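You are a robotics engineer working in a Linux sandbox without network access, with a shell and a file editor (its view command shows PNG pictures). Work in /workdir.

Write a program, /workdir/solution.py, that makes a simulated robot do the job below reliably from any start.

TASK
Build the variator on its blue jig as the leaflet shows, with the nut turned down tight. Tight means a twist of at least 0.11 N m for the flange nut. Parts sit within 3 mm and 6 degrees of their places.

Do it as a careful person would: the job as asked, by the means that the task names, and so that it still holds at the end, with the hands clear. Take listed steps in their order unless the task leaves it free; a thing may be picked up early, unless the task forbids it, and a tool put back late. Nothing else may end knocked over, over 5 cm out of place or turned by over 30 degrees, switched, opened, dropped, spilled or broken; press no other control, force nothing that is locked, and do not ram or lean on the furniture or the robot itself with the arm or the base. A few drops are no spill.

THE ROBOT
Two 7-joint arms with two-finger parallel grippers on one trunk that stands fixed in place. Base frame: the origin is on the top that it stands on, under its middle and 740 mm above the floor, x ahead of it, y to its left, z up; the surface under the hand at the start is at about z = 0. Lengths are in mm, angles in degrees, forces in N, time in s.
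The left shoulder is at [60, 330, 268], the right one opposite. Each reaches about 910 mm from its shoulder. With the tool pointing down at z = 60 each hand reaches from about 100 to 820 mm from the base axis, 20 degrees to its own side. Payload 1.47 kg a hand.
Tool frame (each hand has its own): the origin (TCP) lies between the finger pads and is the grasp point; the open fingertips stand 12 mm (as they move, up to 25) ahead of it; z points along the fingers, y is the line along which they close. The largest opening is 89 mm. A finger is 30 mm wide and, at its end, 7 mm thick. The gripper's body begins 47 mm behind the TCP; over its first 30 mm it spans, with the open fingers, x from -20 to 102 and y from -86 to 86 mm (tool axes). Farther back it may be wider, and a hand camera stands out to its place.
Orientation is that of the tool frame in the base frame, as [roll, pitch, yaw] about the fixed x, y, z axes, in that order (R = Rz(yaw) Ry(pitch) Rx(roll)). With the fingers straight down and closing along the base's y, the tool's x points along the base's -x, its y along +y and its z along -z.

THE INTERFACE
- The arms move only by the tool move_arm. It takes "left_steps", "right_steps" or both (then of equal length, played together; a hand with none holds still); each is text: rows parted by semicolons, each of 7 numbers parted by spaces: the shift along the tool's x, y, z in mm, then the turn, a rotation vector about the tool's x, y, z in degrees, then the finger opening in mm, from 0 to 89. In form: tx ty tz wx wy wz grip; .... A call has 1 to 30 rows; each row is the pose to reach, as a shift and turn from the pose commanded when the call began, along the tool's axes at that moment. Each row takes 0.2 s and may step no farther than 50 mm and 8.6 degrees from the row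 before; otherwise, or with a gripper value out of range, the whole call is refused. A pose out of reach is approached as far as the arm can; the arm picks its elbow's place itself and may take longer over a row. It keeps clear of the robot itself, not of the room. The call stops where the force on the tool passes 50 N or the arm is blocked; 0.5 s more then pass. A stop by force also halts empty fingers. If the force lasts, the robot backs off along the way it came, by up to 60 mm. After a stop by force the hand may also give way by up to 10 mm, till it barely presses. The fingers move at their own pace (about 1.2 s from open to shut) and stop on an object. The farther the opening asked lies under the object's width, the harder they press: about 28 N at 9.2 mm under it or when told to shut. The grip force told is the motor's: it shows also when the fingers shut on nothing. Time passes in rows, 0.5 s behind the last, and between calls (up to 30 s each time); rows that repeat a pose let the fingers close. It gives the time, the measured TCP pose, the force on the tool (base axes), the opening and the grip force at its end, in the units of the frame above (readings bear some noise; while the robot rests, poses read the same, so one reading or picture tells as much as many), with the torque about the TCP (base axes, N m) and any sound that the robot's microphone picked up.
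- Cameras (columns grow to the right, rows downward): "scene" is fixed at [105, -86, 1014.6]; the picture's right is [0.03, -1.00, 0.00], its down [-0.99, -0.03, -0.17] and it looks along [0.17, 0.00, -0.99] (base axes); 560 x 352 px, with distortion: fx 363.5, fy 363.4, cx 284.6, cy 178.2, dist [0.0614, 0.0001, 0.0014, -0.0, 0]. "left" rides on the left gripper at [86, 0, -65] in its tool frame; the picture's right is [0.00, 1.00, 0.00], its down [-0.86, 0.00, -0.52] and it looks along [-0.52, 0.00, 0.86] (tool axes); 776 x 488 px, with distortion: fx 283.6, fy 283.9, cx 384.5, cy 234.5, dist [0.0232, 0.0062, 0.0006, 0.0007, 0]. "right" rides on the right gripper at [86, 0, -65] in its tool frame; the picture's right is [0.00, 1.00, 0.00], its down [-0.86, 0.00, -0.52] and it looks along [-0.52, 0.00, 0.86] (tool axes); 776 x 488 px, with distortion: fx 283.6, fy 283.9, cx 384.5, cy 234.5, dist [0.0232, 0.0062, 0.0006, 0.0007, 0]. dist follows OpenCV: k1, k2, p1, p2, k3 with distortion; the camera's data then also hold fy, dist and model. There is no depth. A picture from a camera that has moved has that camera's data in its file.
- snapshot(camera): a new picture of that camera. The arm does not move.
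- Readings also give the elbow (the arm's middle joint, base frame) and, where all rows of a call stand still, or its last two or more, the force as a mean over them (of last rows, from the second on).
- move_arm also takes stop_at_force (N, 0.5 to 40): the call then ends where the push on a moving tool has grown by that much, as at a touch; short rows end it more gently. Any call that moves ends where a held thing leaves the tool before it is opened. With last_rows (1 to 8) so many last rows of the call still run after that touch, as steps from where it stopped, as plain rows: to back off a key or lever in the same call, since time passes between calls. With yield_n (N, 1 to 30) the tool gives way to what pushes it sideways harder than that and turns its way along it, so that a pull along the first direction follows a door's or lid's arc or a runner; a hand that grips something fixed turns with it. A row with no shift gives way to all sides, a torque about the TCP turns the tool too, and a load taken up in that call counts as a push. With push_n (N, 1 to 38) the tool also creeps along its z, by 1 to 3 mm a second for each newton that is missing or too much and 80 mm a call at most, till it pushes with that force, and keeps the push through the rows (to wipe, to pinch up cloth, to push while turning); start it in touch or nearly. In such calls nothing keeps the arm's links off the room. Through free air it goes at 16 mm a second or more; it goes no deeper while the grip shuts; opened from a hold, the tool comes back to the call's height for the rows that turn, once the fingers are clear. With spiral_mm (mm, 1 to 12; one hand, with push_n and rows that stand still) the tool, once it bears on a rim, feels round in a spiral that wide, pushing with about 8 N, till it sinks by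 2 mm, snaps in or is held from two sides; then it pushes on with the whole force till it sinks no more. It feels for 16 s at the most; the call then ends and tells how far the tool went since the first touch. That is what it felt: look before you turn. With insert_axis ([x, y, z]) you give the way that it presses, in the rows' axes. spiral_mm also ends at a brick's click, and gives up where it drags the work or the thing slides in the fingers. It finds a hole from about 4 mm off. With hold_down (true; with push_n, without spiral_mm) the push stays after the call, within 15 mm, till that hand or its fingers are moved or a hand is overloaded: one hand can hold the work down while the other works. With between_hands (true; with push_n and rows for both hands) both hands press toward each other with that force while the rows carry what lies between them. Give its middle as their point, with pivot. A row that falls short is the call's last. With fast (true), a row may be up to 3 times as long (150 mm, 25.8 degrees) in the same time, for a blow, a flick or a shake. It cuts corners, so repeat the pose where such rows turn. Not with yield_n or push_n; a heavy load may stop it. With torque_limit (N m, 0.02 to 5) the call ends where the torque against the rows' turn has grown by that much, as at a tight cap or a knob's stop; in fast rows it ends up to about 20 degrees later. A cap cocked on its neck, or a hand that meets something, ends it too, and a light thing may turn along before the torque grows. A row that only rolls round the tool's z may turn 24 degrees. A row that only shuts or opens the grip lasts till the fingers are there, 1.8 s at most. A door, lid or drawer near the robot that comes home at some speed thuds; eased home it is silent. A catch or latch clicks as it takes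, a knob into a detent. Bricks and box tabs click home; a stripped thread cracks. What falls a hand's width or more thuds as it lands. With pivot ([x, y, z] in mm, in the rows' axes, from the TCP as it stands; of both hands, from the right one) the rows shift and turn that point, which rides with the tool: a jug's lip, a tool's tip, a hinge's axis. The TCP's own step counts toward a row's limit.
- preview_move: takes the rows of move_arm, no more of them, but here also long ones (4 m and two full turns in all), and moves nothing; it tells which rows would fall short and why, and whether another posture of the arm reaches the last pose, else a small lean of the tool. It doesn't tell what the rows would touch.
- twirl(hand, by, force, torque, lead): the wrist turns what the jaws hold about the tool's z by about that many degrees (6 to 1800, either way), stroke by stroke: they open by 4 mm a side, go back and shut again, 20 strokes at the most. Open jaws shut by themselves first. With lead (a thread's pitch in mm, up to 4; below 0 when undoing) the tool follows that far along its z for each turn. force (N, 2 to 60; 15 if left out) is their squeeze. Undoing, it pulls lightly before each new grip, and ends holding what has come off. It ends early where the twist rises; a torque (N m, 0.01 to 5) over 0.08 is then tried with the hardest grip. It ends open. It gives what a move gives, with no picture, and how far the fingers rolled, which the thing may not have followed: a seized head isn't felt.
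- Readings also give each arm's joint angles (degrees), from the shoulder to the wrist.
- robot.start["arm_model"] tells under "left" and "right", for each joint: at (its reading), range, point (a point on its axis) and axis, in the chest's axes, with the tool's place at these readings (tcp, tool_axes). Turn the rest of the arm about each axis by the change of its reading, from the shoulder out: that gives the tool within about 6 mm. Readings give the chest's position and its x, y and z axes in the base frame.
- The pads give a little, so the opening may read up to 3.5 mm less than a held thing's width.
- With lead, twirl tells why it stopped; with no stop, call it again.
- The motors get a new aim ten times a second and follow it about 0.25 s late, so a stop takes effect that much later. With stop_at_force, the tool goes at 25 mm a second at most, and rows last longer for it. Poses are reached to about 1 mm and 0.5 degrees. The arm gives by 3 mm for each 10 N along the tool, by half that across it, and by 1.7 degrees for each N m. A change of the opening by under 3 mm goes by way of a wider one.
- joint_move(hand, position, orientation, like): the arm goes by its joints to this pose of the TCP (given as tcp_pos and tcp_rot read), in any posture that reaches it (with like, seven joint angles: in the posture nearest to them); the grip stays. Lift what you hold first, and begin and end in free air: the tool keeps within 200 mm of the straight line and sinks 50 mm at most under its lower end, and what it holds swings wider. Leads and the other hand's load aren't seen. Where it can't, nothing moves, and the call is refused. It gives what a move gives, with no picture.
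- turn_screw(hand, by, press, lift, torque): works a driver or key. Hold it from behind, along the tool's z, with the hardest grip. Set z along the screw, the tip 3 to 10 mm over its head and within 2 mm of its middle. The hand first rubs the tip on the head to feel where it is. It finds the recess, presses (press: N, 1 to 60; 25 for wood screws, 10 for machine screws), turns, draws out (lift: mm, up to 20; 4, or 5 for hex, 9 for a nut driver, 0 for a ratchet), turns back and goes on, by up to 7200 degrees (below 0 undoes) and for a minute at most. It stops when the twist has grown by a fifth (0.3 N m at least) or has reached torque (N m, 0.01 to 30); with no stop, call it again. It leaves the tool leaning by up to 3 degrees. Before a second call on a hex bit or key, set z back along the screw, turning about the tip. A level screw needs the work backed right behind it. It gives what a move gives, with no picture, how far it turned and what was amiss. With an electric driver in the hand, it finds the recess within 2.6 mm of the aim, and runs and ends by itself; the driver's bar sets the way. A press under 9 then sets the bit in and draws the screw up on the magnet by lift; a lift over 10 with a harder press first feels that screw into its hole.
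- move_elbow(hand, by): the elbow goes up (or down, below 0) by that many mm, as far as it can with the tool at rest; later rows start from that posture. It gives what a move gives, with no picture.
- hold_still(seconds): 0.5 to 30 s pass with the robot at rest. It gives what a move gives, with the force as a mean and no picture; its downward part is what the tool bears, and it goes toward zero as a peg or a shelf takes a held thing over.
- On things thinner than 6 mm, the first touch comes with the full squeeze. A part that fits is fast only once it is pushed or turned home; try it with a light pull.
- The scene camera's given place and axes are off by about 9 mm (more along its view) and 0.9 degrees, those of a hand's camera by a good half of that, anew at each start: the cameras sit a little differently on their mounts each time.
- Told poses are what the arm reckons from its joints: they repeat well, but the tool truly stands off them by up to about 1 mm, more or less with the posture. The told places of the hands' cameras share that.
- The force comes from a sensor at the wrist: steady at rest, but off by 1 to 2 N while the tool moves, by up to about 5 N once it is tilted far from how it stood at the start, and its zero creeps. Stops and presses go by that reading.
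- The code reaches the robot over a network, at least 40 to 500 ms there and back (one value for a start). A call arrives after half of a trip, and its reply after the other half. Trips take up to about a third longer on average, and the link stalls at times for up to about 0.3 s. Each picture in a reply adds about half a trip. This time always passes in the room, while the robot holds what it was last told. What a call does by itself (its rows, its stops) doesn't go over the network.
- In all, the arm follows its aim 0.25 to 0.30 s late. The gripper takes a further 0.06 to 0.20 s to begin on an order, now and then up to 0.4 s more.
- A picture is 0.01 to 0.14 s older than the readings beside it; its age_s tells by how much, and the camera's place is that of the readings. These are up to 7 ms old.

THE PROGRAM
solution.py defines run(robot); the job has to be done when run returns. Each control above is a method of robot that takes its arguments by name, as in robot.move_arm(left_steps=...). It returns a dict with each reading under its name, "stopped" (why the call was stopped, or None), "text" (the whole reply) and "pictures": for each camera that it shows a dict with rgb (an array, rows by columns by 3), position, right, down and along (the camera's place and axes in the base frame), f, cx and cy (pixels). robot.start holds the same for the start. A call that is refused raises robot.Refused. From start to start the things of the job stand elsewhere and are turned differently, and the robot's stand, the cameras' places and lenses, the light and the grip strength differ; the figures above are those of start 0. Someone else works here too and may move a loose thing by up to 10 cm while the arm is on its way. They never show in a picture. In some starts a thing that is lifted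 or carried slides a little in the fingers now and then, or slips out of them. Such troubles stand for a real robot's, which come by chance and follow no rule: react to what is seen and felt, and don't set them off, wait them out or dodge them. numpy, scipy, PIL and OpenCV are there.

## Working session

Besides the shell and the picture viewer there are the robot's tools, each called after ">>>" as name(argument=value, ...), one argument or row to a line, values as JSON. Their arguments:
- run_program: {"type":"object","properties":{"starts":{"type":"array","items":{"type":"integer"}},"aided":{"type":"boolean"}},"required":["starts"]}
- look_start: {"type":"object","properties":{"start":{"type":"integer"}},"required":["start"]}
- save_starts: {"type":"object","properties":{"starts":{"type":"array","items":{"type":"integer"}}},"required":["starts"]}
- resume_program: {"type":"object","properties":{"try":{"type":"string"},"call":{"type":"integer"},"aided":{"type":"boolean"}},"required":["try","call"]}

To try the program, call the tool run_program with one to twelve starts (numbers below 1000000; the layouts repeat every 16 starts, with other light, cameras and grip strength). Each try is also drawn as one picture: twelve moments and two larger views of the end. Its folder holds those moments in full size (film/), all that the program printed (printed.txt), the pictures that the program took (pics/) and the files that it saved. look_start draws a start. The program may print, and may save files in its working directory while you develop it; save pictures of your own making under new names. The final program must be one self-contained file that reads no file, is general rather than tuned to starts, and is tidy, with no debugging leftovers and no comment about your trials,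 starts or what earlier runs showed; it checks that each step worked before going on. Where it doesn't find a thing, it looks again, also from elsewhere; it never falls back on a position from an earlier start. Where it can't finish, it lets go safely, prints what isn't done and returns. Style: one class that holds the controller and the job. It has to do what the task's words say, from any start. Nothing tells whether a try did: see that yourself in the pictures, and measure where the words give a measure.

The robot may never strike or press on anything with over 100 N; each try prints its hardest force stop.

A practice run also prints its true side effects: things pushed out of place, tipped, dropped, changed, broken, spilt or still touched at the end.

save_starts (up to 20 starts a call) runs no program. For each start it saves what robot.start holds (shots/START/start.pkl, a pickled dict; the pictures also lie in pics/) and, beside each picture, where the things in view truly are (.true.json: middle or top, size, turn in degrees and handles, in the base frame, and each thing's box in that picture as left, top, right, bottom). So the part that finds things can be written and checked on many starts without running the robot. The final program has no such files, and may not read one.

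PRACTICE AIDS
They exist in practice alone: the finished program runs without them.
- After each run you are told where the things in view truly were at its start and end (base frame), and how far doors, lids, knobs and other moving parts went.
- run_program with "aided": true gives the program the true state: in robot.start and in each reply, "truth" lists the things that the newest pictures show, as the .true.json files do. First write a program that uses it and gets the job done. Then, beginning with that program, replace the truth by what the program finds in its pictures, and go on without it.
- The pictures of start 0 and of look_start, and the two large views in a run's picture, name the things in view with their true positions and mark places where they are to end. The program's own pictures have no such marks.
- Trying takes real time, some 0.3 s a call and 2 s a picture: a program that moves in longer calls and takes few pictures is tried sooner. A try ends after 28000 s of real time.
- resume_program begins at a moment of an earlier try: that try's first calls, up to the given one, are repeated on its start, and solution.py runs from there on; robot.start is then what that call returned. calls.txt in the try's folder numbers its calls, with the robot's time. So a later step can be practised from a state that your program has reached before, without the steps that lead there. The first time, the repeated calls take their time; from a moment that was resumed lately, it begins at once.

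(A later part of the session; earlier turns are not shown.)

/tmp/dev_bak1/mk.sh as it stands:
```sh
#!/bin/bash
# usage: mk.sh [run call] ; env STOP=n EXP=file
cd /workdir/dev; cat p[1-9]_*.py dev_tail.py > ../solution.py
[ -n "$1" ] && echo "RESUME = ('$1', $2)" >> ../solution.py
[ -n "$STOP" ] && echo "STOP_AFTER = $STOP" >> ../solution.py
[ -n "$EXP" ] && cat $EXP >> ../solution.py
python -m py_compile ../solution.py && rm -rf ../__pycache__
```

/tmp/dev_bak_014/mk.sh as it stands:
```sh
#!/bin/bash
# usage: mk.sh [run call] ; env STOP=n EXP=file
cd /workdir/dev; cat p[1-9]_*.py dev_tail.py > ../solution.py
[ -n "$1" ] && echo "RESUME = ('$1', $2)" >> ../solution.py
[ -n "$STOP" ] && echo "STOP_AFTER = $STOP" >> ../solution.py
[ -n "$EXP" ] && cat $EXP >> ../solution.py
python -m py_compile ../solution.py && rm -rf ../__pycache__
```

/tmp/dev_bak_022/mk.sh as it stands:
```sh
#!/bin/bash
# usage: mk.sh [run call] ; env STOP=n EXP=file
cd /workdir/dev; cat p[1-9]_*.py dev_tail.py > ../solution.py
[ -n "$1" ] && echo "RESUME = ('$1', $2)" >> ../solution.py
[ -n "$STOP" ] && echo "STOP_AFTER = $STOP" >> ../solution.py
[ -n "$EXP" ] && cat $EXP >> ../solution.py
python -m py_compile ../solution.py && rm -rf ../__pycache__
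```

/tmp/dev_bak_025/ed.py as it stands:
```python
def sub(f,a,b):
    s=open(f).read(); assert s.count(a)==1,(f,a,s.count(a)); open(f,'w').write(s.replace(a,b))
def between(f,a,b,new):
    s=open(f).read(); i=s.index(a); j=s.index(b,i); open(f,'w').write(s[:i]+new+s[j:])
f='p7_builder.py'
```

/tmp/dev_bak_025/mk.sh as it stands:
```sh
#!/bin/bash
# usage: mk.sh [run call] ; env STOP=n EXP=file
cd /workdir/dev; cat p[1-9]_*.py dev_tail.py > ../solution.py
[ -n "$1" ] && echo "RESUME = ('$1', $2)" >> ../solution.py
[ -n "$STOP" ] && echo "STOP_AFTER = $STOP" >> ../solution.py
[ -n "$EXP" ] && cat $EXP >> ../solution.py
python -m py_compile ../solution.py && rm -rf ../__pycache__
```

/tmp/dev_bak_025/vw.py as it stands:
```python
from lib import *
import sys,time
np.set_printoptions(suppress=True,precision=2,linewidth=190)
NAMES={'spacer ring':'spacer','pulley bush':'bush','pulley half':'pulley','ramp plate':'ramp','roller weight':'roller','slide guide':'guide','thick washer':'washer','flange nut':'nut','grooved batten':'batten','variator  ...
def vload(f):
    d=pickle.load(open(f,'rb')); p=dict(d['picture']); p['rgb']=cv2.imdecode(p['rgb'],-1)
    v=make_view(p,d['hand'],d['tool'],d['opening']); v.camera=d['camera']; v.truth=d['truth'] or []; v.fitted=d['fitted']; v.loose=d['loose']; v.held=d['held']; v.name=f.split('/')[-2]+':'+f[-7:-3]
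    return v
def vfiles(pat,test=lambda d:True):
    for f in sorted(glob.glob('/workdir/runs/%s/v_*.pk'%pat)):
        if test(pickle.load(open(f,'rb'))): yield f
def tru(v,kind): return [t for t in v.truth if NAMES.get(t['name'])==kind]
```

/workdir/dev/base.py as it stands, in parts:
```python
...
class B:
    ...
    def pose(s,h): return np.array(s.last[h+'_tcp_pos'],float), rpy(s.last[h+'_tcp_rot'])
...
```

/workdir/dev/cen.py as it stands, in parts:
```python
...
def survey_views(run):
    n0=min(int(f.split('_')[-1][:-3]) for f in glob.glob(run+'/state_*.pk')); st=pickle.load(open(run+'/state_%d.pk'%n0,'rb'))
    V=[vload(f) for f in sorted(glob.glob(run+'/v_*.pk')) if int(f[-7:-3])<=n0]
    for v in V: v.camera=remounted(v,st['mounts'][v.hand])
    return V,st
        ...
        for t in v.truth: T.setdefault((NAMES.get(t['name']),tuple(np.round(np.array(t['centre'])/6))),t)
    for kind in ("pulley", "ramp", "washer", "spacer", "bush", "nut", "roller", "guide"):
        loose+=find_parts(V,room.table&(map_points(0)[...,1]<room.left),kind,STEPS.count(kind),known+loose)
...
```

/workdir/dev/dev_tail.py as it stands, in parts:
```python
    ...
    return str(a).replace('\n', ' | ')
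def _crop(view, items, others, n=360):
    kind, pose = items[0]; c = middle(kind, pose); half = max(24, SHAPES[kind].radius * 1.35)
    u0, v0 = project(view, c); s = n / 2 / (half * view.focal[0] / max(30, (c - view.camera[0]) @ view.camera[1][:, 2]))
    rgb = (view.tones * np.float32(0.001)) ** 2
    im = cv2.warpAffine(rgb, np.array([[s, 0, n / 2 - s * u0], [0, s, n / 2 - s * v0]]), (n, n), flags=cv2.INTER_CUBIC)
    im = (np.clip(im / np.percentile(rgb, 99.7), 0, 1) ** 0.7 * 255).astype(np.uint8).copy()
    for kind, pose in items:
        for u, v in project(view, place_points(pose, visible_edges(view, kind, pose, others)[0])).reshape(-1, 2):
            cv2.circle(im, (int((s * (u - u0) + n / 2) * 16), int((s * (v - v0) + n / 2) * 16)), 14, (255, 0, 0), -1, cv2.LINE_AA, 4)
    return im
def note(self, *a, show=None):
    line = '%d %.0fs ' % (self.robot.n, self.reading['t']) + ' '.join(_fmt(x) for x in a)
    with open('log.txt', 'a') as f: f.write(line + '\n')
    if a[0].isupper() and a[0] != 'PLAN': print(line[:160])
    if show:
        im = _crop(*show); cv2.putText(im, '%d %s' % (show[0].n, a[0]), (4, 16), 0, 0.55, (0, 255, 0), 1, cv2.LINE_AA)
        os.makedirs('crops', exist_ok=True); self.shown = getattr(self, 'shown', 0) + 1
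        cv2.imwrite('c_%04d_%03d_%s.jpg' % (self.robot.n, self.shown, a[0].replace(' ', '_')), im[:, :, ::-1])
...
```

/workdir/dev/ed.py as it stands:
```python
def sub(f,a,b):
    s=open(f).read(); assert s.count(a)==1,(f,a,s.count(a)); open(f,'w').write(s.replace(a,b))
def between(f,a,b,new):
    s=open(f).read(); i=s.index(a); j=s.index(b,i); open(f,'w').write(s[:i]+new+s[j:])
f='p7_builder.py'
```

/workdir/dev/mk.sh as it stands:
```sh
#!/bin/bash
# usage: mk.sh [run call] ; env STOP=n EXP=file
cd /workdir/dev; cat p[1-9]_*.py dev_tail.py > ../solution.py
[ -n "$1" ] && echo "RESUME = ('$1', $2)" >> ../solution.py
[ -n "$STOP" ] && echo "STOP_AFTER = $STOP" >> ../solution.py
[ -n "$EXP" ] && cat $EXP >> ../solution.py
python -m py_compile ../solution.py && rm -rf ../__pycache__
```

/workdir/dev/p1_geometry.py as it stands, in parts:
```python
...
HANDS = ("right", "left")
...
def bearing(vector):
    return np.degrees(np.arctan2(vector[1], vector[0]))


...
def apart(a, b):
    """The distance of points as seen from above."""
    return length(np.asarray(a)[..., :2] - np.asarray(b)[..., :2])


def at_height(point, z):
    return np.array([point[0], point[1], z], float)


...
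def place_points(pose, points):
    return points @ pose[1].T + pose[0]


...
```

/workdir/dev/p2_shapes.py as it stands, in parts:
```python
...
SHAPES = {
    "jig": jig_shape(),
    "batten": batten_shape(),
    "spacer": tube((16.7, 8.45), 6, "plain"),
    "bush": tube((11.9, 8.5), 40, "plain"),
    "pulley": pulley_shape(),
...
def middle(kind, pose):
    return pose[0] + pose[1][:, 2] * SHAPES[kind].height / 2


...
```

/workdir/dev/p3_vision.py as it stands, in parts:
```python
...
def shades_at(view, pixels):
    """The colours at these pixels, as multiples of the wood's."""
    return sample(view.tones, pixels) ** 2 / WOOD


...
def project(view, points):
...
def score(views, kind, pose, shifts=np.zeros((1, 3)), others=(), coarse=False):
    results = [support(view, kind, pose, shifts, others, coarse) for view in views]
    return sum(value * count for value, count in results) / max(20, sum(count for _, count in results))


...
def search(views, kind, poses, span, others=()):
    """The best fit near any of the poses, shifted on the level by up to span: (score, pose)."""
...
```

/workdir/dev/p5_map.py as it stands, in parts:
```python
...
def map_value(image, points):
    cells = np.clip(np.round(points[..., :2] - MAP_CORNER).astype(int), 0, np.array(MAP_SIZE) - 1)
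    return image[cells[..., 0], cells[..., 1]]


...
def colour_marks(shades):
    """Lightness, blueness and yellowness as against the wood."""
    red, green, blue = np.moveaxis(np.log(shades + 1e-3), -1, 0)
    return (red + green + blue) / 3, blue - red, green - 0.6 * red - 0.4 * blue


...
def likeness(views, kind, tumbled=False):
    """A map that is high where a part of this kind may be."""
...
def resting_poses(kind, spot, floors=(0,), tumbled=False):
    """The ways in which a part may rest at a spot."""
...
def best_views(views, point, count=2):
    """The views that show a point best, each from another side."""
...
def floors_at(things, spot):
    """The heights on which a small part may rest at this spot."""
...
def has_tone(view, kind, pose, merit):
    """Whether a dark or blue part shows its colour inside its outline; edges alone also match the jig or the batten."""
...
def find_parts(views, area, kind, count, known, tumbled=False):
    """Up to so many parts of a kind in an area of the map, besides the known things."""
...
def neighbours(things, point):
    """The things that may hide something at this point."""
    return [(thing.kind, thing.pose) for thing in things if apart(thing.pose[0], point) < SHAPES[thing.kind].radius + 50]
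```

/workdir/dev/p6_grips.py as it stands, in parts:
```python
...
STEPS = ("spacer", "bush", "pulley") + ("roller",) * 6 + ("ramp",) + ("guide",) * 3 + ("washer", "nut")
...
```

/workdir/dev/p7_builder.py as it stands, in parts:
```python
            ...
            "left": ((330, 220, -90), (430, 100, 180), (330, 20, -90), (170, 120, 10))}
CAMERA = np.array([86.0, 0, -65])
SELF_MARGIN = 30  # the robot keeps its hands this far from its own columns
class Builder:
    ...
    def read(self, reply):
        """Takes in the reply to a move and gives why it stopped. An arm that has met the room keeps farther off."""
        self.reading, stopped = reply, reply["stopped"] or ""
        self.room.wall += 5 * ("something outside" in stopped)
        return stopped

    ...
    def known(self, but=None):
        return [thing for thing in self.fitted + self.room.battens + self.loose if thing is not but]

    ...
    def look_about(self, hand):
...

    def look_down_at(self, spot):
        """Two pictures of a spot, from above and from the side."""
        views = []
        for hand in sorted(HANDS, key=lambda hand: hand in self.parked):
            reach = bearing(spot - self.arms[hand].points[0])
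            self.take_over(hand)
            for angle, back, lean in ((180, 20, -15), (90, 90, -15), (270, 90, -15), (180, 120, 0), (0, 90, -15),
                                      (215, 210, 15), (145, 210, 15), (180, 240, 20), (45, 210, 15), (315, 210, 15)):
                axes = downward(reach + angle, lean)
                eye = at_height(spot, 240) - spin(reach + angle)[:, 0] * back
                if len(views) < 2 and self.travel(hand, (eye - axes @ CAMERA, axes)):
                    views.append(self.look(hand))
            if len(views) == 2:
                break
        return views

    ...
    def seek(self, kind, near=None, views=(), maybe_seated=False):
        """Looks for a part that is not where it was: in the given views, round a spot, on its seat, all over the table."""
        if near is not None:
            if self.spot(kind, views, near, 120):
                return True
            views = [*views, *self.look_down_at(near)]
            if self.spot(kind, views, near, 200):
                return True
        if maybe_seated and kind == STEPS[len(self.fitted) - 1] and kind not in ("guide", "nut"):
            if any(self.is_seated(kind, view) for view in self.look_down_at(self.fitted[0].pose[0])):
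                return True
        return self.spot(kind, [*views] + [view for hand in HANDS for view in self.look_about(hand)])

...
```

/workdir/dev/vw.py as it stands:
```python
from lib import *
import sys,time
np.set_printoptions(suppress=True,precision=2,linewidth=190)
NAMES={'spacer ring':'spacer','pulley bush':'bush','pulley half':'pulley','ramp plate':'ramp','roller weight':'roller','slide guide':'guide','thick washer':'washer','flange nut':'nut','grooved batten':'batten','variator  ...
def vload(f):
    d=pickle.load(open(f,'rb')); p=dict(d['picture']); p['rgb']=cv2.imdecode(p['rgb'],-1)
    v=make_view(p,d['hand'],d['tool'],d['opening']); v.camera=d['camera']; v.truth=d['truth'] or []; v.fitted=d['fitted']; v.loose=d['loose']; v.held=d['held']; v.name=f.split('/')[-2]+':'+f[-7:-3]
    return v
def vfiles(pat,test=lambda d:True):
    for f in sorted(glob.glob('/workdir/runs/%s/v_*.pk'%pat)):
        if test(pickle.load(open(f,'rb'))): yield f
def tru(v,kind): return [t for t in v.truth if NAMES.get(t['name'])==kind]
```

>>> resume_program(
  try="027_start51",
  call=111,
  aided=true,
)

```text
start 51: the program ran to its end; ended at 346 s after 85 calls; force stops 0; side effects: none; picture: runs/032_start51/film.png
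truly, at the start (base frame, mm): spacer ring middle [265.0, 183.0, 3.0], turned -95.0 degrees; pulley bush middle [342.0, 60.0, 20.0], turned 143.0 degrees; pulley half middle [138.0, -33.0, 17.0], turned 64.0 degrees; ramp plate middle [225.0, 272.0, 11.0], turned -12.0 degrees; roller weight middle [223.0, -131.0, 9.0], turned -8.0 degrees; roller weight middle [473.0, 20.0, 9.0], turned 25.0 degrees; roller weight middle [329.0, -39.0, 17.0], turned 2.0 degrees; roller weight middle [389.0, -185.0, 9.0], turned 40.0 degrees; roller weight middle [189.0, -190.0, 9.0], turned 173.0 degrees; slide guide middle [468.0, -218.0, 9.0], turned -117.0 degrees; slide guide middle [356.0, -343.0, 9.0], turned -93.0 degrees; slide guide middle [443.0, -67.0, 9.0], turned -159.0 degrees; thick washer middle [387.0, -121.0, 2.0], turned -33.0 degrees; flange nut middle [445.0, -29.0, 7.0], turned 91.0 degrees; variator leaflet middle [609.0, 2.0, 133.0], turned -88.0 degrees; grooved batten middle [340.0, -280.0, 7.0], turned -90.0 degrees
truly, at the end (base frame, mm): spacer ring middle [300.0, -45.0, 19.0], turned -128.0 degrees; pulley bush middle [300.0, -45.0, 42.0], turned 157.0 degrees; pulley half middle [138.0, -33.0, 17.0], turned 64.0 degrees; ramp plate middle [225.0, 272.0, 11.0], turned -12.0 degrees; roller weight middle [223.0, -131.0, 9.0], turned -8.0 degrees; roller weight middle [473.0, 20.0, 9.0], turned 25.0 degrees; roller weight middle [131.0, -220.0, 9.0], turned 174.0 degrees; roller weight middle [365.0, 145.0, 9.0], turned 0.0 degrees; roller weight middle [389.0, -185.0, 9.0], turned 40.0 degrees; roller weight middle [189.0, -190.0, 9.0], turned 173.0 degrees; slide guide middle [468.0, -218.0, 9.0], turned -117.0 degrees; slide guide middle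 [356.0, -343.0, 9.0], turned -93.0 degrees; slide guide middle [443.0, -67.0, 9.0], turned -159.0 degrees; thick washer middle [387.0, -121.0, 2.0], turned -33.0 degrees; flange nut middle [445.0, -29.0, 7.0], turned 91.0 degrees; grooved batten middle [340.0, -280.0, 7.0], turned -90.0 degrees
LAID bush [424.5  84.5   0. ] [([421.0, 83.0, 12.0], 90)]
134 251s SEEK bush 0
145 265s SEEK bush 2 [421.26 84.42 11.90] [0.95 0.30 0.00] 0.74
fitted 2 t 346.2 calls 196 MB 217
```

```bash
cd /workdir/dev && ./mk.sh
```

```text
(no output)
```

>>> run_program(
  starts=[38,39,47,57,52,58,59,61],
  aided=true,
)

```text
start 38: the program ran to its end; ended at 946 s after 470 calls; force stops 0; side effects: none; picture: runs/033_start38/film.png
truly, at the start (base frame, mm): spacer ring middle [117.0, -44.0, 3.0], turned 131.0 degrees; pulley bush middle [348.0, -159.0, 20.0], turned 130.0 degrees; pulley half middle [86.0, 188.0, 17.0], turned -128.0 degrees; ramp plate middle [409.0, 94.0, 11.0], turned -111.0 degrees; roller weight middle [297.0, 27.0, 9.0], turned -29.0 degrees; roller weight middle [394.0, -139.0, 9.0], turned 100.0 degrees; roller weight middle [117.0, -155.0, 9.0], turned 51.0 degrees; roller weight middle [385.0, -231.0, 9.0], turned -54.0 degrees; roller weight middle [212.0, 24.0, 9.0], turned -21.0 degrees; roller weight middle [230.0, -151.0, 17.0], turned -140.0 degrees; slide guide middle [303.0, -234.0, 9.0], turned 45.0 degrees; slide guide middle [324.0, -267.0, 9.0], turned -80.0 degrees; slide guide middle [300.0, -182.0, 9.0], turned -75.0 degrees; thick washer middle [105.0, 14.0, 2.0], turned 6.0 degrees; flange nut middle [148.0, -252.0, 7.0], turned 29.0 degrees; variator leaflet middle [594.0, -90.0, 133.0], turned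 -90.0 degrees
truly, at the end (base frame, mm): pulley half middle [250.0, -94.0, 38.0], turned -92.0 degrees; ramp plate middle [250.0, -95.0, 54.0], turned -92.0 degrees; slide guide middle [270.0, -62.0, 49.0], turned 58.0 degrees; slide guide middle [212.0, -93.0, 49.0], turned 177.0 degrees; slide guide middle [267.0, -127.0, 49.0], turned -62.0 degrees; thick washer middle [250.0, -95.0, 67.0], turned 33.0 degrees; flange nut middle [250.0, -95.0, 75.0], turned 13.0 degrees; short spark plug middle [370.0, 345.0, 45.0], turned -90.0 degrees; reed valve middle [370.0, 425.0, 31.0], turned -90.0 degrees; sleeve nut middle [300.0, 378.0, 18.0], turned -39.0 degrees; head washer middle [300.0, 424.0, 15.0], turned -90.0 degrees; sleeve nut middle [260.0, 378.0, 18.0], turned -56.0 degrees; plug holder middle [370.0, 386.0, 17.0], turned -90.0 degrees; head washer middle [260.0, 424.0, 15.0], turned -90.0 degrees; plug cap middle [270.0, 305.0, 18.0], turned -90.0 degrees; sleeve nut middle [220.0, 378.0, 18.0], turned -73.0 degrees
The variator is built and its nut is tight.
fitted 15 t 945.9 calls 470 MB 297

start 39: the program ran to its end; ended at 897 s after 491 calls; force stops 0; side effects: none; picture: runs/033_start39/film.png
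truly, at the start (base frame, mm): spacer ring middle [118.0, 58.0, 3.0], turned 12.0 degrees; pulley bush middle [330.0, -36.0, 20.0], turned 178.0 degrees; pulley half middle [282.0, 204.0, 17.0], turned -152.0 degrees; ramp plate middle [426.0, 63.0, 11.0], turned 3.0 degrees; roller weight middle [430.0, -70.0, 9.0], turned 138.0 degrees; roller weight middle [289.0, -388.0, 9.0], turned -118.0 degrees; roller weight middle [278.0, -28.0, 17.0], turned -81.0 degrees; roller weight middle [296.0, -101.0, 9.0], turned -109.0 degrees; roller weight middle [189.0, -299.0, 9.0], turned -7.0 degrees; roller weight middle [103.0, -156.0, 9.0], turned 59.0 degrees; slide guide middle [130.0, -5.0, 9.0], turned -58.0 degrees; slide guide middle [367.0, -85.0, 9.0], turned 174.0 degrees; slide guide middle [219.0, -179.0, 9.0], turned -49.0 degrees; thick washer middle [414.0, -327.0, 2.0], turned -56.0 degrees; flange nut middle [10.0, -176.0, 7.0], turned -153.0 degrees; grooved batten middle [290.0, -230.0, 7.0], turned -90.0 degrees
truly, at the end (base frame, mm): pulley half middle [250.0, 6.0, 38.0], turned -88.0 degrees; ramp plate middle [250.0, 6.0, 54.0], turned 32.0 degrees; slide guide middle [270.0, -26.0, 49.0], turned -58.0 degrees; slide guide middle [268.0, 39.0, 49.0], turned 61.0 degrees; slide guide middle [213.0, 4.0, 49.0], turned -179.0 degrees; thick washer middle [250.0, 6.0, 67.0], turned -70.0 degrees; flange nut middle [250.0, 5.0, 75.0], turned -71.0 degrees; short spark plug middle [370.0, 445.0, 45.0], turned -90.0 degrees; plug cap middle [270.0, 405.0, 18.0], turned -90.0 degrees; plug holder middle [370.0, 486.0, 17.0], turned -90.0 degrees; inlet stub middle [200.0, 405.0, 15.0], turned -90.0 degrees; grooved batten middle [290.0, -230.0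, 7.0], turned -90.0 degrees
The variator is built and its nut is tight.
fitted 15 t 896.8 calls 491 MB 297

start 47: the program ran to its end; ended at 444 s after 279 calls; force stops 0; side effects: none; picture: runs/033_start47/film.png
truly, at the start (base frame, mm): spacer ring middle [87.0, -122.0, 3.0], turned -35.0 degrees; pulley bush middle [373.0, -172.0, 20.0], turned -20.0 degrees; pulley half middle [291.0, 199.0, 17.0], turned -13.0 degrees; ramp plate middle [432.0, 50.0, 11.0], turned 149.0 degrees; roller weight middle [329.0, -370.0, 9.0], turned -8.0 degrees; roller weight middle [429.0, -86.0, 9.0], turned -136.0 degrees; roller weight middle [227.0, -406.0, 9.0], turned 93.0 degrees; roller weight middle [456.0, -48.0, 9.0], turned 95.0 degrees; roller weight middle [400.0, -323.0, 9.0], turned -160.0 degrees; roller weight middle [307.0, -226.0, 7.0], turned 17.0 degrees; slide guide middle [153.0, -21.0, 9.0], turned -90.0 degrees; slide guide middle [469.0, -151.0, 9.0], turned -125.0 degrees; flange nut middle [439.0, -380.0, 7.0], turned 64.0 degrees; variator leaflet middle [624.0, -103.0, 133.0], turned -86.0 degrees; grooved batten middle [315.0, -273.0, 7.0], turned -90.0 degrees
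truly, at the end (base frame, mm): pulley bush middle [300.0, -45.0, 42.0], turned 5.0 degrees; pulley half middle [300.0, -45.0, 39.0], turned 23.0 degrees; ramp plate middle [432.0, 50.0, 11.0], turned 149.0 degrees; roller weight middle [303.0, -18.0, 37.0], turned 83.0 degrees; roller weight middle [325.0, -34.0, 37.0], turned -156.0 degrees; roller weight middle [297.0, -71.0, 37.0], turned 82.0 degrees; roller weight middle [322.0, -61.0, 37.0], turned -37.0 degrees; roller weight middle [280.0, -29.0, 37.0], turned -37.0 degrees; roller weight middle [307.0, -226.0, 7.0], turned 17.0 degrees; slide guide middle [153.0, -21.0, 9.0], turned -90.0 degrees; slide guide middle [469.0, -151.0, 9.0], turned -125.0 degrees; slide guide middle [115.0, -40.0, 9.0], turned -140.0 degrees; thick washer middle [94.0, -199.0, 2.0], turned 1.0 degrees; flange nut middle [439.0, -380.0, 7.0], turned 64.0 degrees; short spark plug middle [420.0, 395.0, 45.0], turned -90.0 degrees; sleeve nut middle [350.0, 428.0, 18.0], turned -39.0 degrees
120 210s MISSED 2.40
123 214s SEEK roller 0
129 221s SEEK roller 2 [448.13 -116.46 9.00] [0.93 -0.36 0.00] 0.72 [448.13 -116.46 9.00] [0.93 -0.36 0.00] 0.72
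278 438s SEEK roller 8
Stopped: no roller is found. Not done: roller, ramp, guide, guide, guide, washer, nut.
fitted 8 t 443.9 calls 279 MB 297

start 57: the program ran to its end; ended at 854 s after 458 calls; force stops 0; side effects: none; picture: runs/033_start57/film.png
truly, at the start (base frame, mm): spacer ring middle [194.0, -160.0, 3.0], turned -118.0 degrees; pulley bush middle [431.0, 76.0, 20.0], turned -161.0 degrees; pulley half middle [181.0, 134.0, 17.0], turned 143.0 degrees; ramp plate middle [444.0, 222.0, 11.0], turned 117.0 degrees; roller weight middle [182.0, -10.0, 9.0], turned 5.0 degrees; roller weight middle [204.0, -153.0, 15.0], turned -121.0 degrees; roller weight middle [448.0, -37.0, 9.0], turned -50.0 degrees; roller weight middle [402.0, -29.0, 9.0], turned 33.0 degrees; roller weight middle [391.0, -91.0, 9.0], turned -141.0 degrees; roller weight middle [331.0, -196.0, 9.0], turned -22.0 degrees; slide guide middle [160.0, -352.0, 9.0], turned 61.0 degrees; slide guide middle [472.0, -109.0, 9.0], turned 12.0 degrees; slide guide middle [495.0, 14.0, 9.0], turned -165.0 degrees; thick washer middle [487.0, -179.0, 2.0], turned 22.0 degrees; flange nut middle [310.0, -143.0, 7.0], turned 73.0 degrees; grooved batten middle [340.0, -280.0, 7.0], turned -90.0 degrees
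truly, at the end (base frame, mm): pulley half middle [300.0, -45.0, 38.0], turned 149.0 degrees; ramp plate middle [300.0, -46.0, 54.0], turned 149.0 degrees; slide guide middle [263.0, -44.0, 49.0], turned 179.0 degrees; slide guide middle [319.0, -14.0, 49.0], turned 59.0 degrees; slide guide middle [318.0, -78.0, 49.0], turned -61.0 degrees; thick washer middle [300.0, -45.0, 67.0], turned -8.0 degrees; flange nut middle [300.0, -45.0, 75.0], turned 17.0 degrees; short spark plug middle [420.0, 395.0, 45.0], turned -90.0 degrees; sleeve nut middle [350.0, 428.0, 18.0], turned -39.0 degrees; sleeve nut middle [310.0, 428.0, 18.0], turned -56.0 degrees; plug cap middle [320.0, 355.0, 18.0], turned -90.0 degrees; sleeve nut middle [270.0, 428.0, 18.0], turned -73.0 degrees; reed valve middle [420.0, 475.0, 31.0], turned -90.0 degrees; head washer middle [350.0, 474.0, 15.0], turned -90.0 degrees; head washer middle [310.0, 474.0, 15.0], turned -90.0 degrees; inlet stub middle [250.0, 355.0, 15.0], turned -90.0 degrees
The variator is built and its nut is tight.
fitted 15 t 853.5 calls 458 MB 296

start 52: the program ran to its end; ended at 801 s after 434 calls; force stops 0; side effects: none; picture: runs/033_start52/film.png
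truly, at the start (base frame, mm): spacer ring middle [345.0, 87.0, 3.0], turned 46.0 degrees; pulley bush middle [162.0, -1.0, 20.0], turned -135.0 degrees; pulley half middle [447.0, -37.0, 17.0], turned -145.0 degrees; ramp plate middle [382.0, 200.0, 11.0], turned 93.0 degrees; roller weight middle [219.0, 57.0, 9.0], turned -153.0 degrees; roller weight middle [169.0, -57.0, 9.0], turned 48.0 degrees; roller weight middle [262.0, -187.0, 9.0], turned -155.0 degrees; roller weight middle [278.0, -19.0, 17.0], turned 9.0 degrees; roller weight middle [223.0, 5.0, 9.0], turned 128.0 degrees; roller weight middle [215.0, -66.0, 9.0], turned 69.0 degrees; slide guide middle [367.0, -373.0, 9.0], turned -34.0 degrees; slide guide middle [357.0, -137.0, 9.0], turned 109.0 degrees; slide guide middle [225.0, -178.0, 9.0], turned 23.0 degrees; thick washer middle [129.0, 110.0, 2.0], turned 127.0 degrees; flange nut middle [506.0, -384.0, 7.0], turned -114.0 degrees; grooved batten middle [340.0, -280.0, 7.0], turned -90.0 degrees
truly, at the end (base frame, mm): pulley bush middle [300.0, -45.0, 42.0], turned -108.0 degrees; pulley half middle [300.0, -46.0, 38.0], turned -90.0 degrees; ramp plate middle [300.0, -45.0, 54.0], turned 30.0 degrees; slide guide middle [318.0, -13.0, 49.0], turned 61.0 degrees; slide guide middle [319.0, -78.0, 49.0], turned -61.0 degrees; slide guide middle [263.0, -46.0, 49.0], turned 180.0 degrees; thick washer middle [301.0, -45.0, 67.0], turned 98.0 degrees; flange nut middle [300.0, -45.0, 75.0], turned -121.0 degrees; short spark plug middle [420.0, 395.0, 45.0], turned -90.0 degrees; sleeve nut middle [350.0, 428.0, 18.0], turned -39.0 degrees; sleeve nut middle [310.0, 428.0, 18.0], turned -56.0 degrees; plug cap middle [320.0, 355.0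, 18.0], turned -90.0 degrees; sleeve nut middle [270.0, 428.0, 18.0], turned -73.0 degrees; reed valve middle [420.0, 475.0, 31.0], turned -90.0 degrees; head washer middle [350.0, 474.0, 15.0], turned -90.0 degrees; head washer middle [310.0, 474.0, 15.0], turned -90.0 degrees
68 139s SEEK spacer 1 [288.94 164.91 3.00] [0.00 0.00 1.00] 0.82
355 535s REFUSED right [16 -79 40 178 40 81 -3] [169.48 -199.60 120.50]
The variator is built and its nut is tight.
fitted 15 t 801.4 calls 433 MB 297

start 58: the program ran to its end; ended at 883 s after 485 calls; force stops 0; side effects: none; picture: runs/033_start58/film.png
truly, at the start (base frame, mm): spacer ring middle [320.0, 98.0, 3.0], turned -31.0 degrees; pulley bush middle [192.0, 17.0, 20.0], turned 37.0 degrees; pulley half middle [228.0, 203.0, 17.0], turned -179.0 degrees; ramp plate middle [401.0, 290.0, 11.0], turned 69.0 degrees; roller weight middle [381.0, -76.0, 9.0], turned -4.0 degrees; roller weight middle [195.0, -41.0, 9.0], turned -48.0 degrees; roller weight middle [256.0, 90.0, 9.0], turned 22.0 degrees; roller weight middle [333.0, -387.0, 9.0], turned 119.0 degrees; roller weight middle [259.0, -206.0, 9.0], turned -105.0 degrees; roller weight middle [396.0, -172.0, 9.0], turned 166.0 degrees; slide guide middle [502.0, 28.0, 9.0], turned -177.0 degrees; slide guide middle [417.0, 53.0, 9.0], turned 72.0 degrees; slide guide middle [413.0, -394.0, 9.0], turned 122.0 degrees; thick washer middle [339.0, -153.0, 2.0], turned 113.0 degrees; flange nut middle [501.0, -101.0, 7.0], turned -140.0 degrees; grooved batten middle [340.0, -280.0, 7.0], turned -90.0 degrees
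truly, at the end (base frame, mm): pulley half middle [300.0, -45.0, 38.0], turned 148.0 degrees; ramp plate middle [300.0, -45.0, 54.0], turned 28.0 degrees; slide guide middle [263.0, -44.0, 49.0], turned 177.0 degrees; slide guide middle [318.0, -78.0, 49.0], turned -62.0 degrees; slide guide middle [320.0, -14.0, 49.0], turned 58.0 degrees; thick washer middle [300.0, -45.0, 67.0], turned 126.0 degrees; flange nut middle [300.0, -45.0, 75.0], turned -165.0 degrees; short spark plug middle [420.0, 395.0, 45.0], turned -90.0 degrees; sleeve nut middle [310.0, 428.0, 18.0], turned -56.0 degrees; sleeve nut middle [350.0, 428.0, 18.0], turned -39.0 degrees; plug cap middle [320.0, 355.0, 18.0], turned -90.0 degrees; sleeve nut middle [270.0, 428.0, 18.0], turned -73.0 degrees; reed valve middle [420.0, 475.0, 31.0], turned -90.0 degrees; head washer middle [310.0, 474.0, 15.0], turned -90.0 degrees; head washer middle [350.0, 474.0, 15.0], turned -90.0 degrees; inlet stub middle [250.0, 355.0, 15.0], turned -90.0 degrees
57 124s JAM spacer
58 125s LOST spacer [299.30 -44.00 120.30] 21.60
60 127s SEEK spacer 0
65 133s SEEK spacer 2 [270.62 -27.31 10.00] [0.00 0.00 1.00] 0.70
73 148s BLOCKED [0.26 0.01 6.16]
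83 162s SEEK spacer 1
88 168s SEEK spacer 3 [270.44 -27.40 10.00] [0.00 0.00 1.00] 0.67
233 372s SEEK roller 1 [386.33 -154.90 9.00] [-0.05 -1.00 0.00] 0.76 [386.74 -154.78 9.00] [-0.03 -1.00 0.00] 0.77
451 672s JM right [35 -1 2 134 -1 47 -40] [29 2 5 131 -1 47 -48] stopped (right hand): the held thing left the tool; the commanded pose is now the measured one
451 672s LOST nut [425.50 -76.60 134.90] 7.10
453 674s SEEK nut 0
458 681s SEEK nut 2 [449.12 -82.43 6.50] [0.00 0.00 1.00] 0.73 [449.13 -82.43 6.50] [0.00 0.00 1.00] 0.73
The variator is built and its nut is tight.
fitted 15 t 883.4 calls 485 MB 297

start 59: the program ran to its end; ended at 745 s after 396 calls; force stops 0; side effects: none; picture: runs/033_start59/film.png
truly, at the start (base frame, mm): spacer ring middle [394.0, -102.0, 3.0], turned 42.0 degrees; pulley bush middle [233.0, 57.0, 20.0], turned -76.0 degrees; pulley half middle [183.0, 172.0, 17.0], turned -115.0 degrees; ramp plate middle [420.0, 149.0, 11.0], turned -16.0 degrees; roller weight middle [371.0, -216.0, 9.0], turned 151.0 degrees; roller weight middle [491.0, -118.0, 9.0], turned -4.0 degrees; roller weight middle [197.0, -68.0, 9.0], turned 114.0 degrees; roller weight middle [129.0, -218.0, 9.0], turned 55.0 degrees; roller weight middle [130.0, -110.0, 9.0], turned 178.0 degrees; roller weight middle [322.0, -219.0, 9.0], turned 48.0 degrees; slide guide middle [290.0, 46.0, 9.0], turned -43.0 degrees; slide guide middle [443.0, -65.0, 9.0], turned 58.0 degrees; slide guide middle [196.0, 29.0, 9.0], turned -113.0 degrees; thick washer middle [491.0, -18.0, 2.0], turned 170.0 degrees; flange nut middle [273.0, -140.0, 7.0], turned 176.0 degrees; short spark plug middle [420.0, 395.0, 45.0], turned -90.0 degrees
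truly, at the end (base frame, mm): pulley half middle [300.0, -44.0, 38.0], turned 155.0 degrees; ramp plate middle [300.0, -45.0, 54.0], turned -85.0 degrees; slide guide middle [321.0, -75.0, 49.0], turned -55.0 degrees; slide guide middle [316.0, -10.0, 49.0], turned 63.0 degrees; slide guide middle [262.0, -48.0, 49.0], turned -176.0 degrees; thick washer middle [300.0, -45.0, 67.0], turned -179.0 degrees; flange nut middle [300.0, -45.0, 75.0], turned 170.0 degrees; short spark plug middle [420.0, 395.0, 45.0], turned -90.0 degrees; sleeve nut middle [350.0, 428.0, 18.0], turned -39.0 degrees; sleeve nut middle [310.0, 428.0, 18.0], turned -56.0 degrees; plug cap middle [320.0, 355.0, 18.0], turned -90.0 degrees; sleeve nut middle [270.0, 428.0, 18.0], turned -73.0 degrees; reed valve middle [420.0, 475.0, 31.0], turned -90.0 degrees; head washer middle [350.0, 474.0, 15.0], turned -90.0 degrees; head washer middle [310.0, 474.0, 15.0], turned -90.0 degrees; inlet stub middle [250.0, 355.0, 15.0], turned -90.0 degrees
The variator is built and its nut is tight.
fitted 15 t 745.4 calls 396 MB 297

start 61: the program ran to its end; ended at 968 s after 463 calls; force stops 0; side effects: none; picture: runs/033_start61/film.png
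truly, at the start (base frame, mm): spacer ring middle [244.0, -135.0, 3.0], turned 137.0 degrees; pulley bush middle [125.0, 159.0, 20.0], turned -110.0 degrees; pulley half middle [383.0, -67.0, 17.0], turned -173.0 degrees; ramp plate middle [394.0, 191.0, 11.0], turned 164.0 degrees; roller weight middle [355.0, -162.0, 9.0], turned -108.0 degrees; roller weight middle [119.0, 34.0, 9.0], turned 33.0 degrees; roller weight middle [351.0, -238.0, 20.0], turned -74.0 degrees; roller weight middle [410.0, -167.0, 9.0], turned -138.0 degrees; roller weight middle [104.0, -99.0, 9.0], turned -145.0 degrees; roller weight middle [173.0, -120.0, 9.0], turned -23.0 degrees; slide guide middle [70.0, -168.0, 9.0], turned 174.0 degrees; slide guide middle [194.0, -82.0, 9.0], turned 103.0 degrees; slide guide middle [199.0, 123.0, 9.0], turned 40.0 degrees; thick washer middle [270.0, 134.0, 2.0], turned 153.0 degrees; flange nut middle [486.0, -315.0, 7.0], turned -156.0 degrees; variator leaflet middle [589.0, 5.0, 133.0], turned -90.0 degrees
truly, at the end (base frame, mm): pulley bush middle [250.0, 5.0, 42.0], turned -11.0 degrees; pulley half middle [250.0, 5.0, 38.0], turned 160.0 degrees; ramp plate middle [250.0, 4.0, 54.0], turned 160.0 degrees; slide guide middle [213.0, -2.0, 49.0], turned -170.0 degrees; slide guide middle [275.0, -24.0, 49.0], turned -50.0 degrees; slide guide middle [263.0, 40.0, 49.0], turned 70.0 degrees; thick washer middle [250.0, 5.0, 67.0], turned 175.0 degrees; flange nut middle [250.0, 5.0, 75.0], turned -109.0 degrees; short spark plug middle [370.0, 445.0, 45.0], turned -90.0 degrees; plug cap middle [270.0, 405.0, 18.0], turned -90.0 degrees; sleeve nut middle [300.0, 478.0, 18.0], turned -39.0 degrees; reed valve middle [370.0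, 525.0, 31.0], turned -90.0 degrees; sleeve nut middle [260.0, 478.0, 18.0], turned -56.0 degrees; plug holder middle [370.0, 486.0, 17.0], turned -90.0 degrees; head washer middle [300.0, 524.0, 15.0], turned -90.0 degrees; sleeve nut middle [220.0, 478.0, 18.0], turned -73.0 degrees
The variator is built and its nut is tight.
fitted 15 t 967.9 calls 463 MB 297
```

```bash
cd /workdir/dev && cat > t48.py <<'E'
from vw import *
from cen import survey_views
run='/workdir/runs/033_start47'
V,st=survey_views(run); room=st['room']; known=st['fitted']+room.battens
spot=np.array([307,-226,7.])
print([(p.kind,middle(p.kind,p.pose)) for p in st['loose'] if p.kind=='roller' or apart(p.pose[0],spot)<40], [(b.pose[0],bearing(b.pose[1][:,0])) for b in room.battens])
L=likeness(V,'roller'); print('like',map_value(L,spot),L[367-6:367+7,494-6:494+7].max(), floors_at(known,spot))
B=best_views(V,at_height(spot,10)); others=neighbours(known,spot)
ims=[]
import dev_crop
for P in (resting_poses('roller',spot)[:1],resting_poses('roller',spot)[1:]):
    m,p=search(B,'roller',P,6,others); print(m,middle('roller',p),p[1][:,2],score(B,'roller',p)[0],[has_tone(v,'roller',p,m) for v in B])
    for v in B:
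        inner=0.85*place_points(p,SHAPES['roller'].edges[:,:3])+0.15*middle('roller',p); sh=shades_at(v,project(v,inner)[None])[0]
        print('   ',np.percentile(colour_marks(sh)[1],[50,75,90]))
        ims.append(dev_crop._crop(v,[('roller',p)],others)[:,:,::-1])
cv2.imwrite('a.png',np.hstack(ims))
E
python - <<'E'
s=open('/workdir/dev/dev_tail.py').read(); i=s.index('def _crop'); j=s.index('def note')
open('/workdir/dev/dev_crop.py','w').write('from lib import *\n'+s[i:j])
E
python t48.py; sed -n '/^11[0-9] /p;/^12[0-3] /p' ../runs/033_start47/log.txt | cut -c1-150
```

```text
[('nut', array([ 307.3 , -225.35,    6.5 ])), ('roller', array([ 328.44, -368.43,    9.  ])), ('roller', array([456.09, -48.97,   9.  ])), ('roller', array([ 399.61, -321.59,    9.  ])), ('roller', array([428.42, -85.87,   9.  ])), ('roller', array([ 227.16, -404.66,    9.  ]))] [(array([ 313.95, -272.72,    0.  ]), np.float64(89.73908290908416))]
like 0.021204658 0.24402088 {np.float64(0.0)}
0.8379687588608054 [ 307.12 -225.04    7.  ] [0. 0. 1.] 0.8379687588608054 [np.True_, np.True_]
    [0.39 0.95 1.05]
    [0.52 0.72 0.85]
0.5239119460779439 [ 309.33 -224.82    9.  ] [1.   0.01 0.  ] 0.5239119460779439 [np.False_, np.False_]
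    [0.75 0.97 1.01]
    [0.45 0.77 1.01]
110 194s seated pulley [299.96 -47.05 37.89] 1.16 59.91 0.79
110 194s checkpoint 3
110 194s PLAN roller seat_goals left 12.05 [455.97 -46.27 39.16] 92.35 -25.00
111 197s mv left [250.63 -45.48 120.50] [0.17 0.18 -0.10] [-0.30 -0.50 0.00] 23.30 
112 199s jm left [50 7 1 130 19 38 -8] [50 7 1 130 19 38 -8] None
113 201s jm left [40 14 0 123 38 31 -79] [38 14 1 123 37 31 -78] None
114 201s sight roller [456.21 -49.05 9.00] 94.68 0.85
115 202s mv left [455.99 -46.35 124.45] [-0.09 0.05 0.25] [-1.60 -0.80 1.30] 23.30 
116 205s mv left [455.99 -46.35 75.44] [0.31 0.25 -0.24] [-1.90 -1.00 1.00] 23.30 
117 205s sight roller [455.87 -49.02 9.03] 96.75 0.85
118 206s mv left [455.55 -46.34 75.47] [0.25 0.04 -0.07] [-1.50 -0.90 1.10] 23.30 
119 208s mv left [455.55 -46.34 39.19] [-0.25 0.14 0.21] [-1.60 -0.90 1.40] 23.30 
120 210s mv left [455.55 -46.34 39.19] [-0.15 0.14 0.11] [-1.70 -0.70 1.40] 2.40 
120 210s MISSED 2.40
121 211s mv left [455.55 -46.34 39.19] [-0.15 0.14 0.11] [-1.70 -0.80 1.20] 22.30 
122 212s mv left [455.55 -46.34 59.19] [-0.25 -0.06 0.01] [-1.70 -0.90 1.20] 22.30 
123 214s mv left [455.55 -46.34 124.45] [-0.15 0.64 -0.15] [-1.70 -0.90 1.20] 22.10 
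123 214s SEEK roller 0
```

View /workdir/dev/a.png

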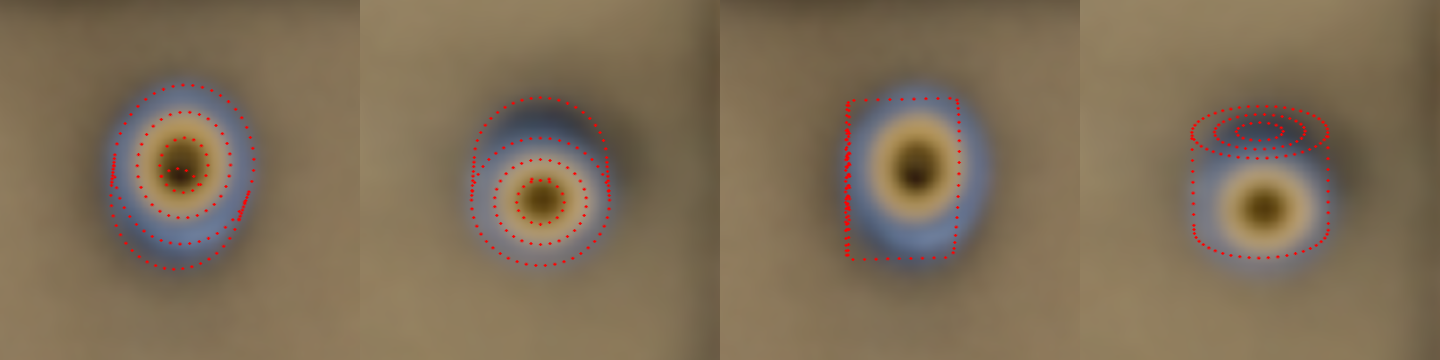

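```bash
cd /workdir/dev && python - <<'E'
from ed import *
between(f,'''        for kind in ("pulley", "ramp", "washer", "spacer", "bush", "nut", "roller", "guide"):''','''    def look_down_at''','''        self.take_stock(views)
        covered = [kind for kind in sorted(set(STEPS) - {part.kind for part in self.loose}) if self.spot(kind, views)]
        if covered:
            self.loose = [part for part in self.loose if part.kind != "roller"]
            self.loose += find_parts(views, self.room.own, "roller", STEPS.count("roller"), self.known())

    def take_stock(self, views, wanted=None):
        """Lists the parts still to be fitted, a wanted kind first so that it is not taken for another."""
        self.loose, needed = [], STEPS[len(self.fitted) - 1:]
        for kind in sorted((kind for kind in SEARCH_ORDER if kind in needed), key=lambda kind: kind != wanted):
            self.loose += find_parts(views, self.room.own, kind, needed.count(kind), self.known())
        return any(part.kind == wanted for part in self.loose)

''')
sub(f,'''        return self.spot(kind, [*views] + [view for hand in HANDS for view in self.look_about(hand)])''','''        views = [*views] + [view for hand in HANDS for view in self.look_about(hand)]
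        return self.spot(kind, views) or (bool(views) and self.take_stock(views, kind))''')
sub(f,'''CAMERA = np.array''','''SEARCH_ORDER = ("pulley", "ramp", "washer", "spacer", "roller", "bush", "nut", "guide")
CAMERA = np.array''')
sub('cen.py','''("pulley", "ramp", "washer", "spacer", "bush", "nut", "roller", "guide")''','SEARCH_ORDER')
E
cat lib.py | head -8; sed -n '/^4[4-9] /p;/^5[0-8] /p;/^7[0-3] /p' ../runs/033_start58/log.txt | cut -c1-175; grep -B3 -A3 REFUSED ../runs/033_start52/log.txt | cut -c1-150
export OMP_NUM_THREADS=1; (python cen.py 0 '033*' '027*' '026*' > o0.txt 2>&1 &  python cen.py 1 '033*' '027*' '026*' > o1.txt 2>&1; wait); cat o0.txt o1.txt | cut -c1-220
```

```text
import glob,pickle,json,os
_d=os.path.dirname(os.path.abspath(__file__))
for _f in sorted(glob.glob(_d+'/p[0-9]_*.py')): exec(compile(open(_f).read(),_f,'exec'))
from geo import gam,save,grid,load
def dview(d,hand=None,opening=89):
    tool=None
    if hand and 'tcp' in d: tool=(np.array(d['tcp'][hand][0],float),Rotation.from_euler('xyz',d['tcp'][hand][1],degrees=True).as_matrix())
    return make_view(d,hand,tool,opening)
44 108s mv left [318.88 97.66 120.50] [-0.28 -0.56 -0.40] [0.10 0.20 -0.20] 42.80 
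45 111s mv left [318.88 97.66 59.50] [0.02 0.04 -0.70] [0.20 0.30 0.00] 42.80 
46 111s sight spacer [319.19 97.65 3.12] -20.00 0.69
47 112s mv left [319.19 97.65 59.62] [0.41 -0.25 0.08] [0.20 0.10 0.40] 42.80 
48 114s mv left [319.19 97.65 25.95] [-0.39 0.05 0.05] [0.30 0.10 -0.10] 42.80 
49 116s mv left [319.19 97.65 23.90] [-0.29 0.15 -0.00] [0.20 0.20 0.70] 42.80 stopped in row 5 (left hand): the force on the tool changed by as much as was asked; the command
50 117s mv left [319.19 97.65 23.90] [-0.29 -0.25 0.70] [-0.40 -0.20 2.60] 33.60 
51 118s mv left [319.19 97.65 43.90] [-0.19 0.25 -0.50] [0.00 0.00 -0.30] 33.60 
52 120s mv left [319.19 97.65 120.50] [-0.29 0.25 -0.10] [0.40 0.10 0.00] 33.60 
53 121s jm left [47 -11 2 148 0 43 15] [42 -11 7 148 2 43 14] None
54 122s jm left [54 -8 1 145 0 43 23] [53 -8 2 145 0 43 23] None
55 123s jm left [62 -5 0 142 -0 43 31] [55 -5 6 142 1 43 31] None
56 123s hold [0.25 0.58 0.02] [-0.00 0.00 0.00] 0.78
56 123s base jig [299.37 -45.11 -0.32] [0.16 -0.18 -0.32] -0.02 0.82
57 124s mv left [299.35 -44.43 120.50] [0.35 0.33 -0.40] [0.00 0.30 -0.20] 21.60 
57 124s JAM spacer
58 125s mv left [299.35 -44.43 120.50] [-0.05 0.43 -0.20] [0.00 0.30 -0.20] 21.60 stopped in row 1 (left hand): the held thing left the tool; the commanded pose is now the mea
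58 125s LOST spacer [299.30 -44.00 120.30] 21.60
70 145s mv left [270.64 -27.59 66.50] [0.06 0.19 -0.20] [0.20 0.00 0.00] 42.80 
71 145s sight spacer [270.64 -27.61 10.60] 20.00 0.67
72 146s mv left [270.64 -27.61 67.10] [0.06 0.51 0.30] [0.00 0.20 0.30] 42.80 
73 148s mv left [270.64 -27.61 39.60] [0.26 0.01 -0.00] [-0.30 0.20 0.80] 42.80 stopped in row 2 (left hand): the force on the tool changed by as much as was asked; the comman
73 148s BLOCKED [0.26 0.01 6.16]
354 533s checkpoint 12
354 533s PLAN guide seat_goals right 17.42 [225.69 -178.61 36.94] -159.52 -0.00
355 535s mv right [294.78 -33.27 121.07] [-0.08 -0.23 1.43] [-0.20 0.30 0.00] 21.30 
355 535s REFUSED right [16 -79 40 178 40 81 -3] [169.48 -199.60 120.50]
355 535s no way right [169.48 -199.60 120.50] 1
356 538s jm right [30 -58 20 176 19 62 11] [29 -58 20 176 20 62 10] None
357 538s sight guide [225.47 -178.88 9.00] 22.16 0.56
033_start38 15 [] minmerit roller 0.56 []
033_start47 15 [] minmerit roller 0.59 ['roller [ 307.84 -222.78    7.  ] off [-0.84 -3.22  0.  ] m0.66']
033_start57 15 [] minmerit roller 0.55 []
033_start59 15 [] minmerit roller 0.57 []
027_start33 15 [] minmerit roller 0.51 []
027_start44 15 [] minmerit roller 0.53 []
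027_start48 15 [] minmerit roller 0.49 []
027_start51 15 [] minmerit roller 0.54 []
026_start33 15 [] minmerit roller 0.54 []
026_start37 15 [] minmerit roller 0.61 []
026_start43 15 [] minmerit roller 0.56 []
026_start45 15 [] minmerit roller 0.56 ['roller [ 350.6  -238.67   17.  ] off [0.4  0.67 3.  ] m0.56']
033_start39 15 [] minmerit roller 0.58 []
033_start52 15 [] minmerit roller 0.50 []
033_start58 15 [] minmerit roller 0.62 []
033_start61 15 [] minmerit roller 0.61 ['roller [ 352.38 -237.78   17.  ] off [-1.38 -0.22  3.  ] m0.64']
027_start37 15 [] minmerit roller 0.61 []
027_start46 15 [] minmerit roller 0.42 []
027_start50 15 [] minmerit roller 0.60 []
027_start56 15 [] minmerit roller 0.58 []
026_start36 15 [] minmerit roller 0.52 ['roller [217.13 -63.95   9.  ] off [-2.13 -2.05  0.  ] m0.52']
026_start42 15 [] minmerit roller 0.54 []
026_start44 15 [] minmerit roller 0.52 []
026_start46 15 [] minmerit roller 0.36 ['roller [251.98  60.98   9.  ] off [-1.98  3.02  0.  ] m0.48']
```

```bash
cd /workdir/dev && ./mk.sh && python dry.py 1 12 2>&1 | tail -4 | cut -c1-200; free -m | head -2
```

```text
      311
      14s
      PLAN roller table_goals left 28 [319 -19  35] 53 0
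      PLAN guide table_goals right 20 [ 189 -336   32] -154 30
               total        used        free      shared  buff/cache   available
Mem:            3984         369        3202          13         664        3614
```

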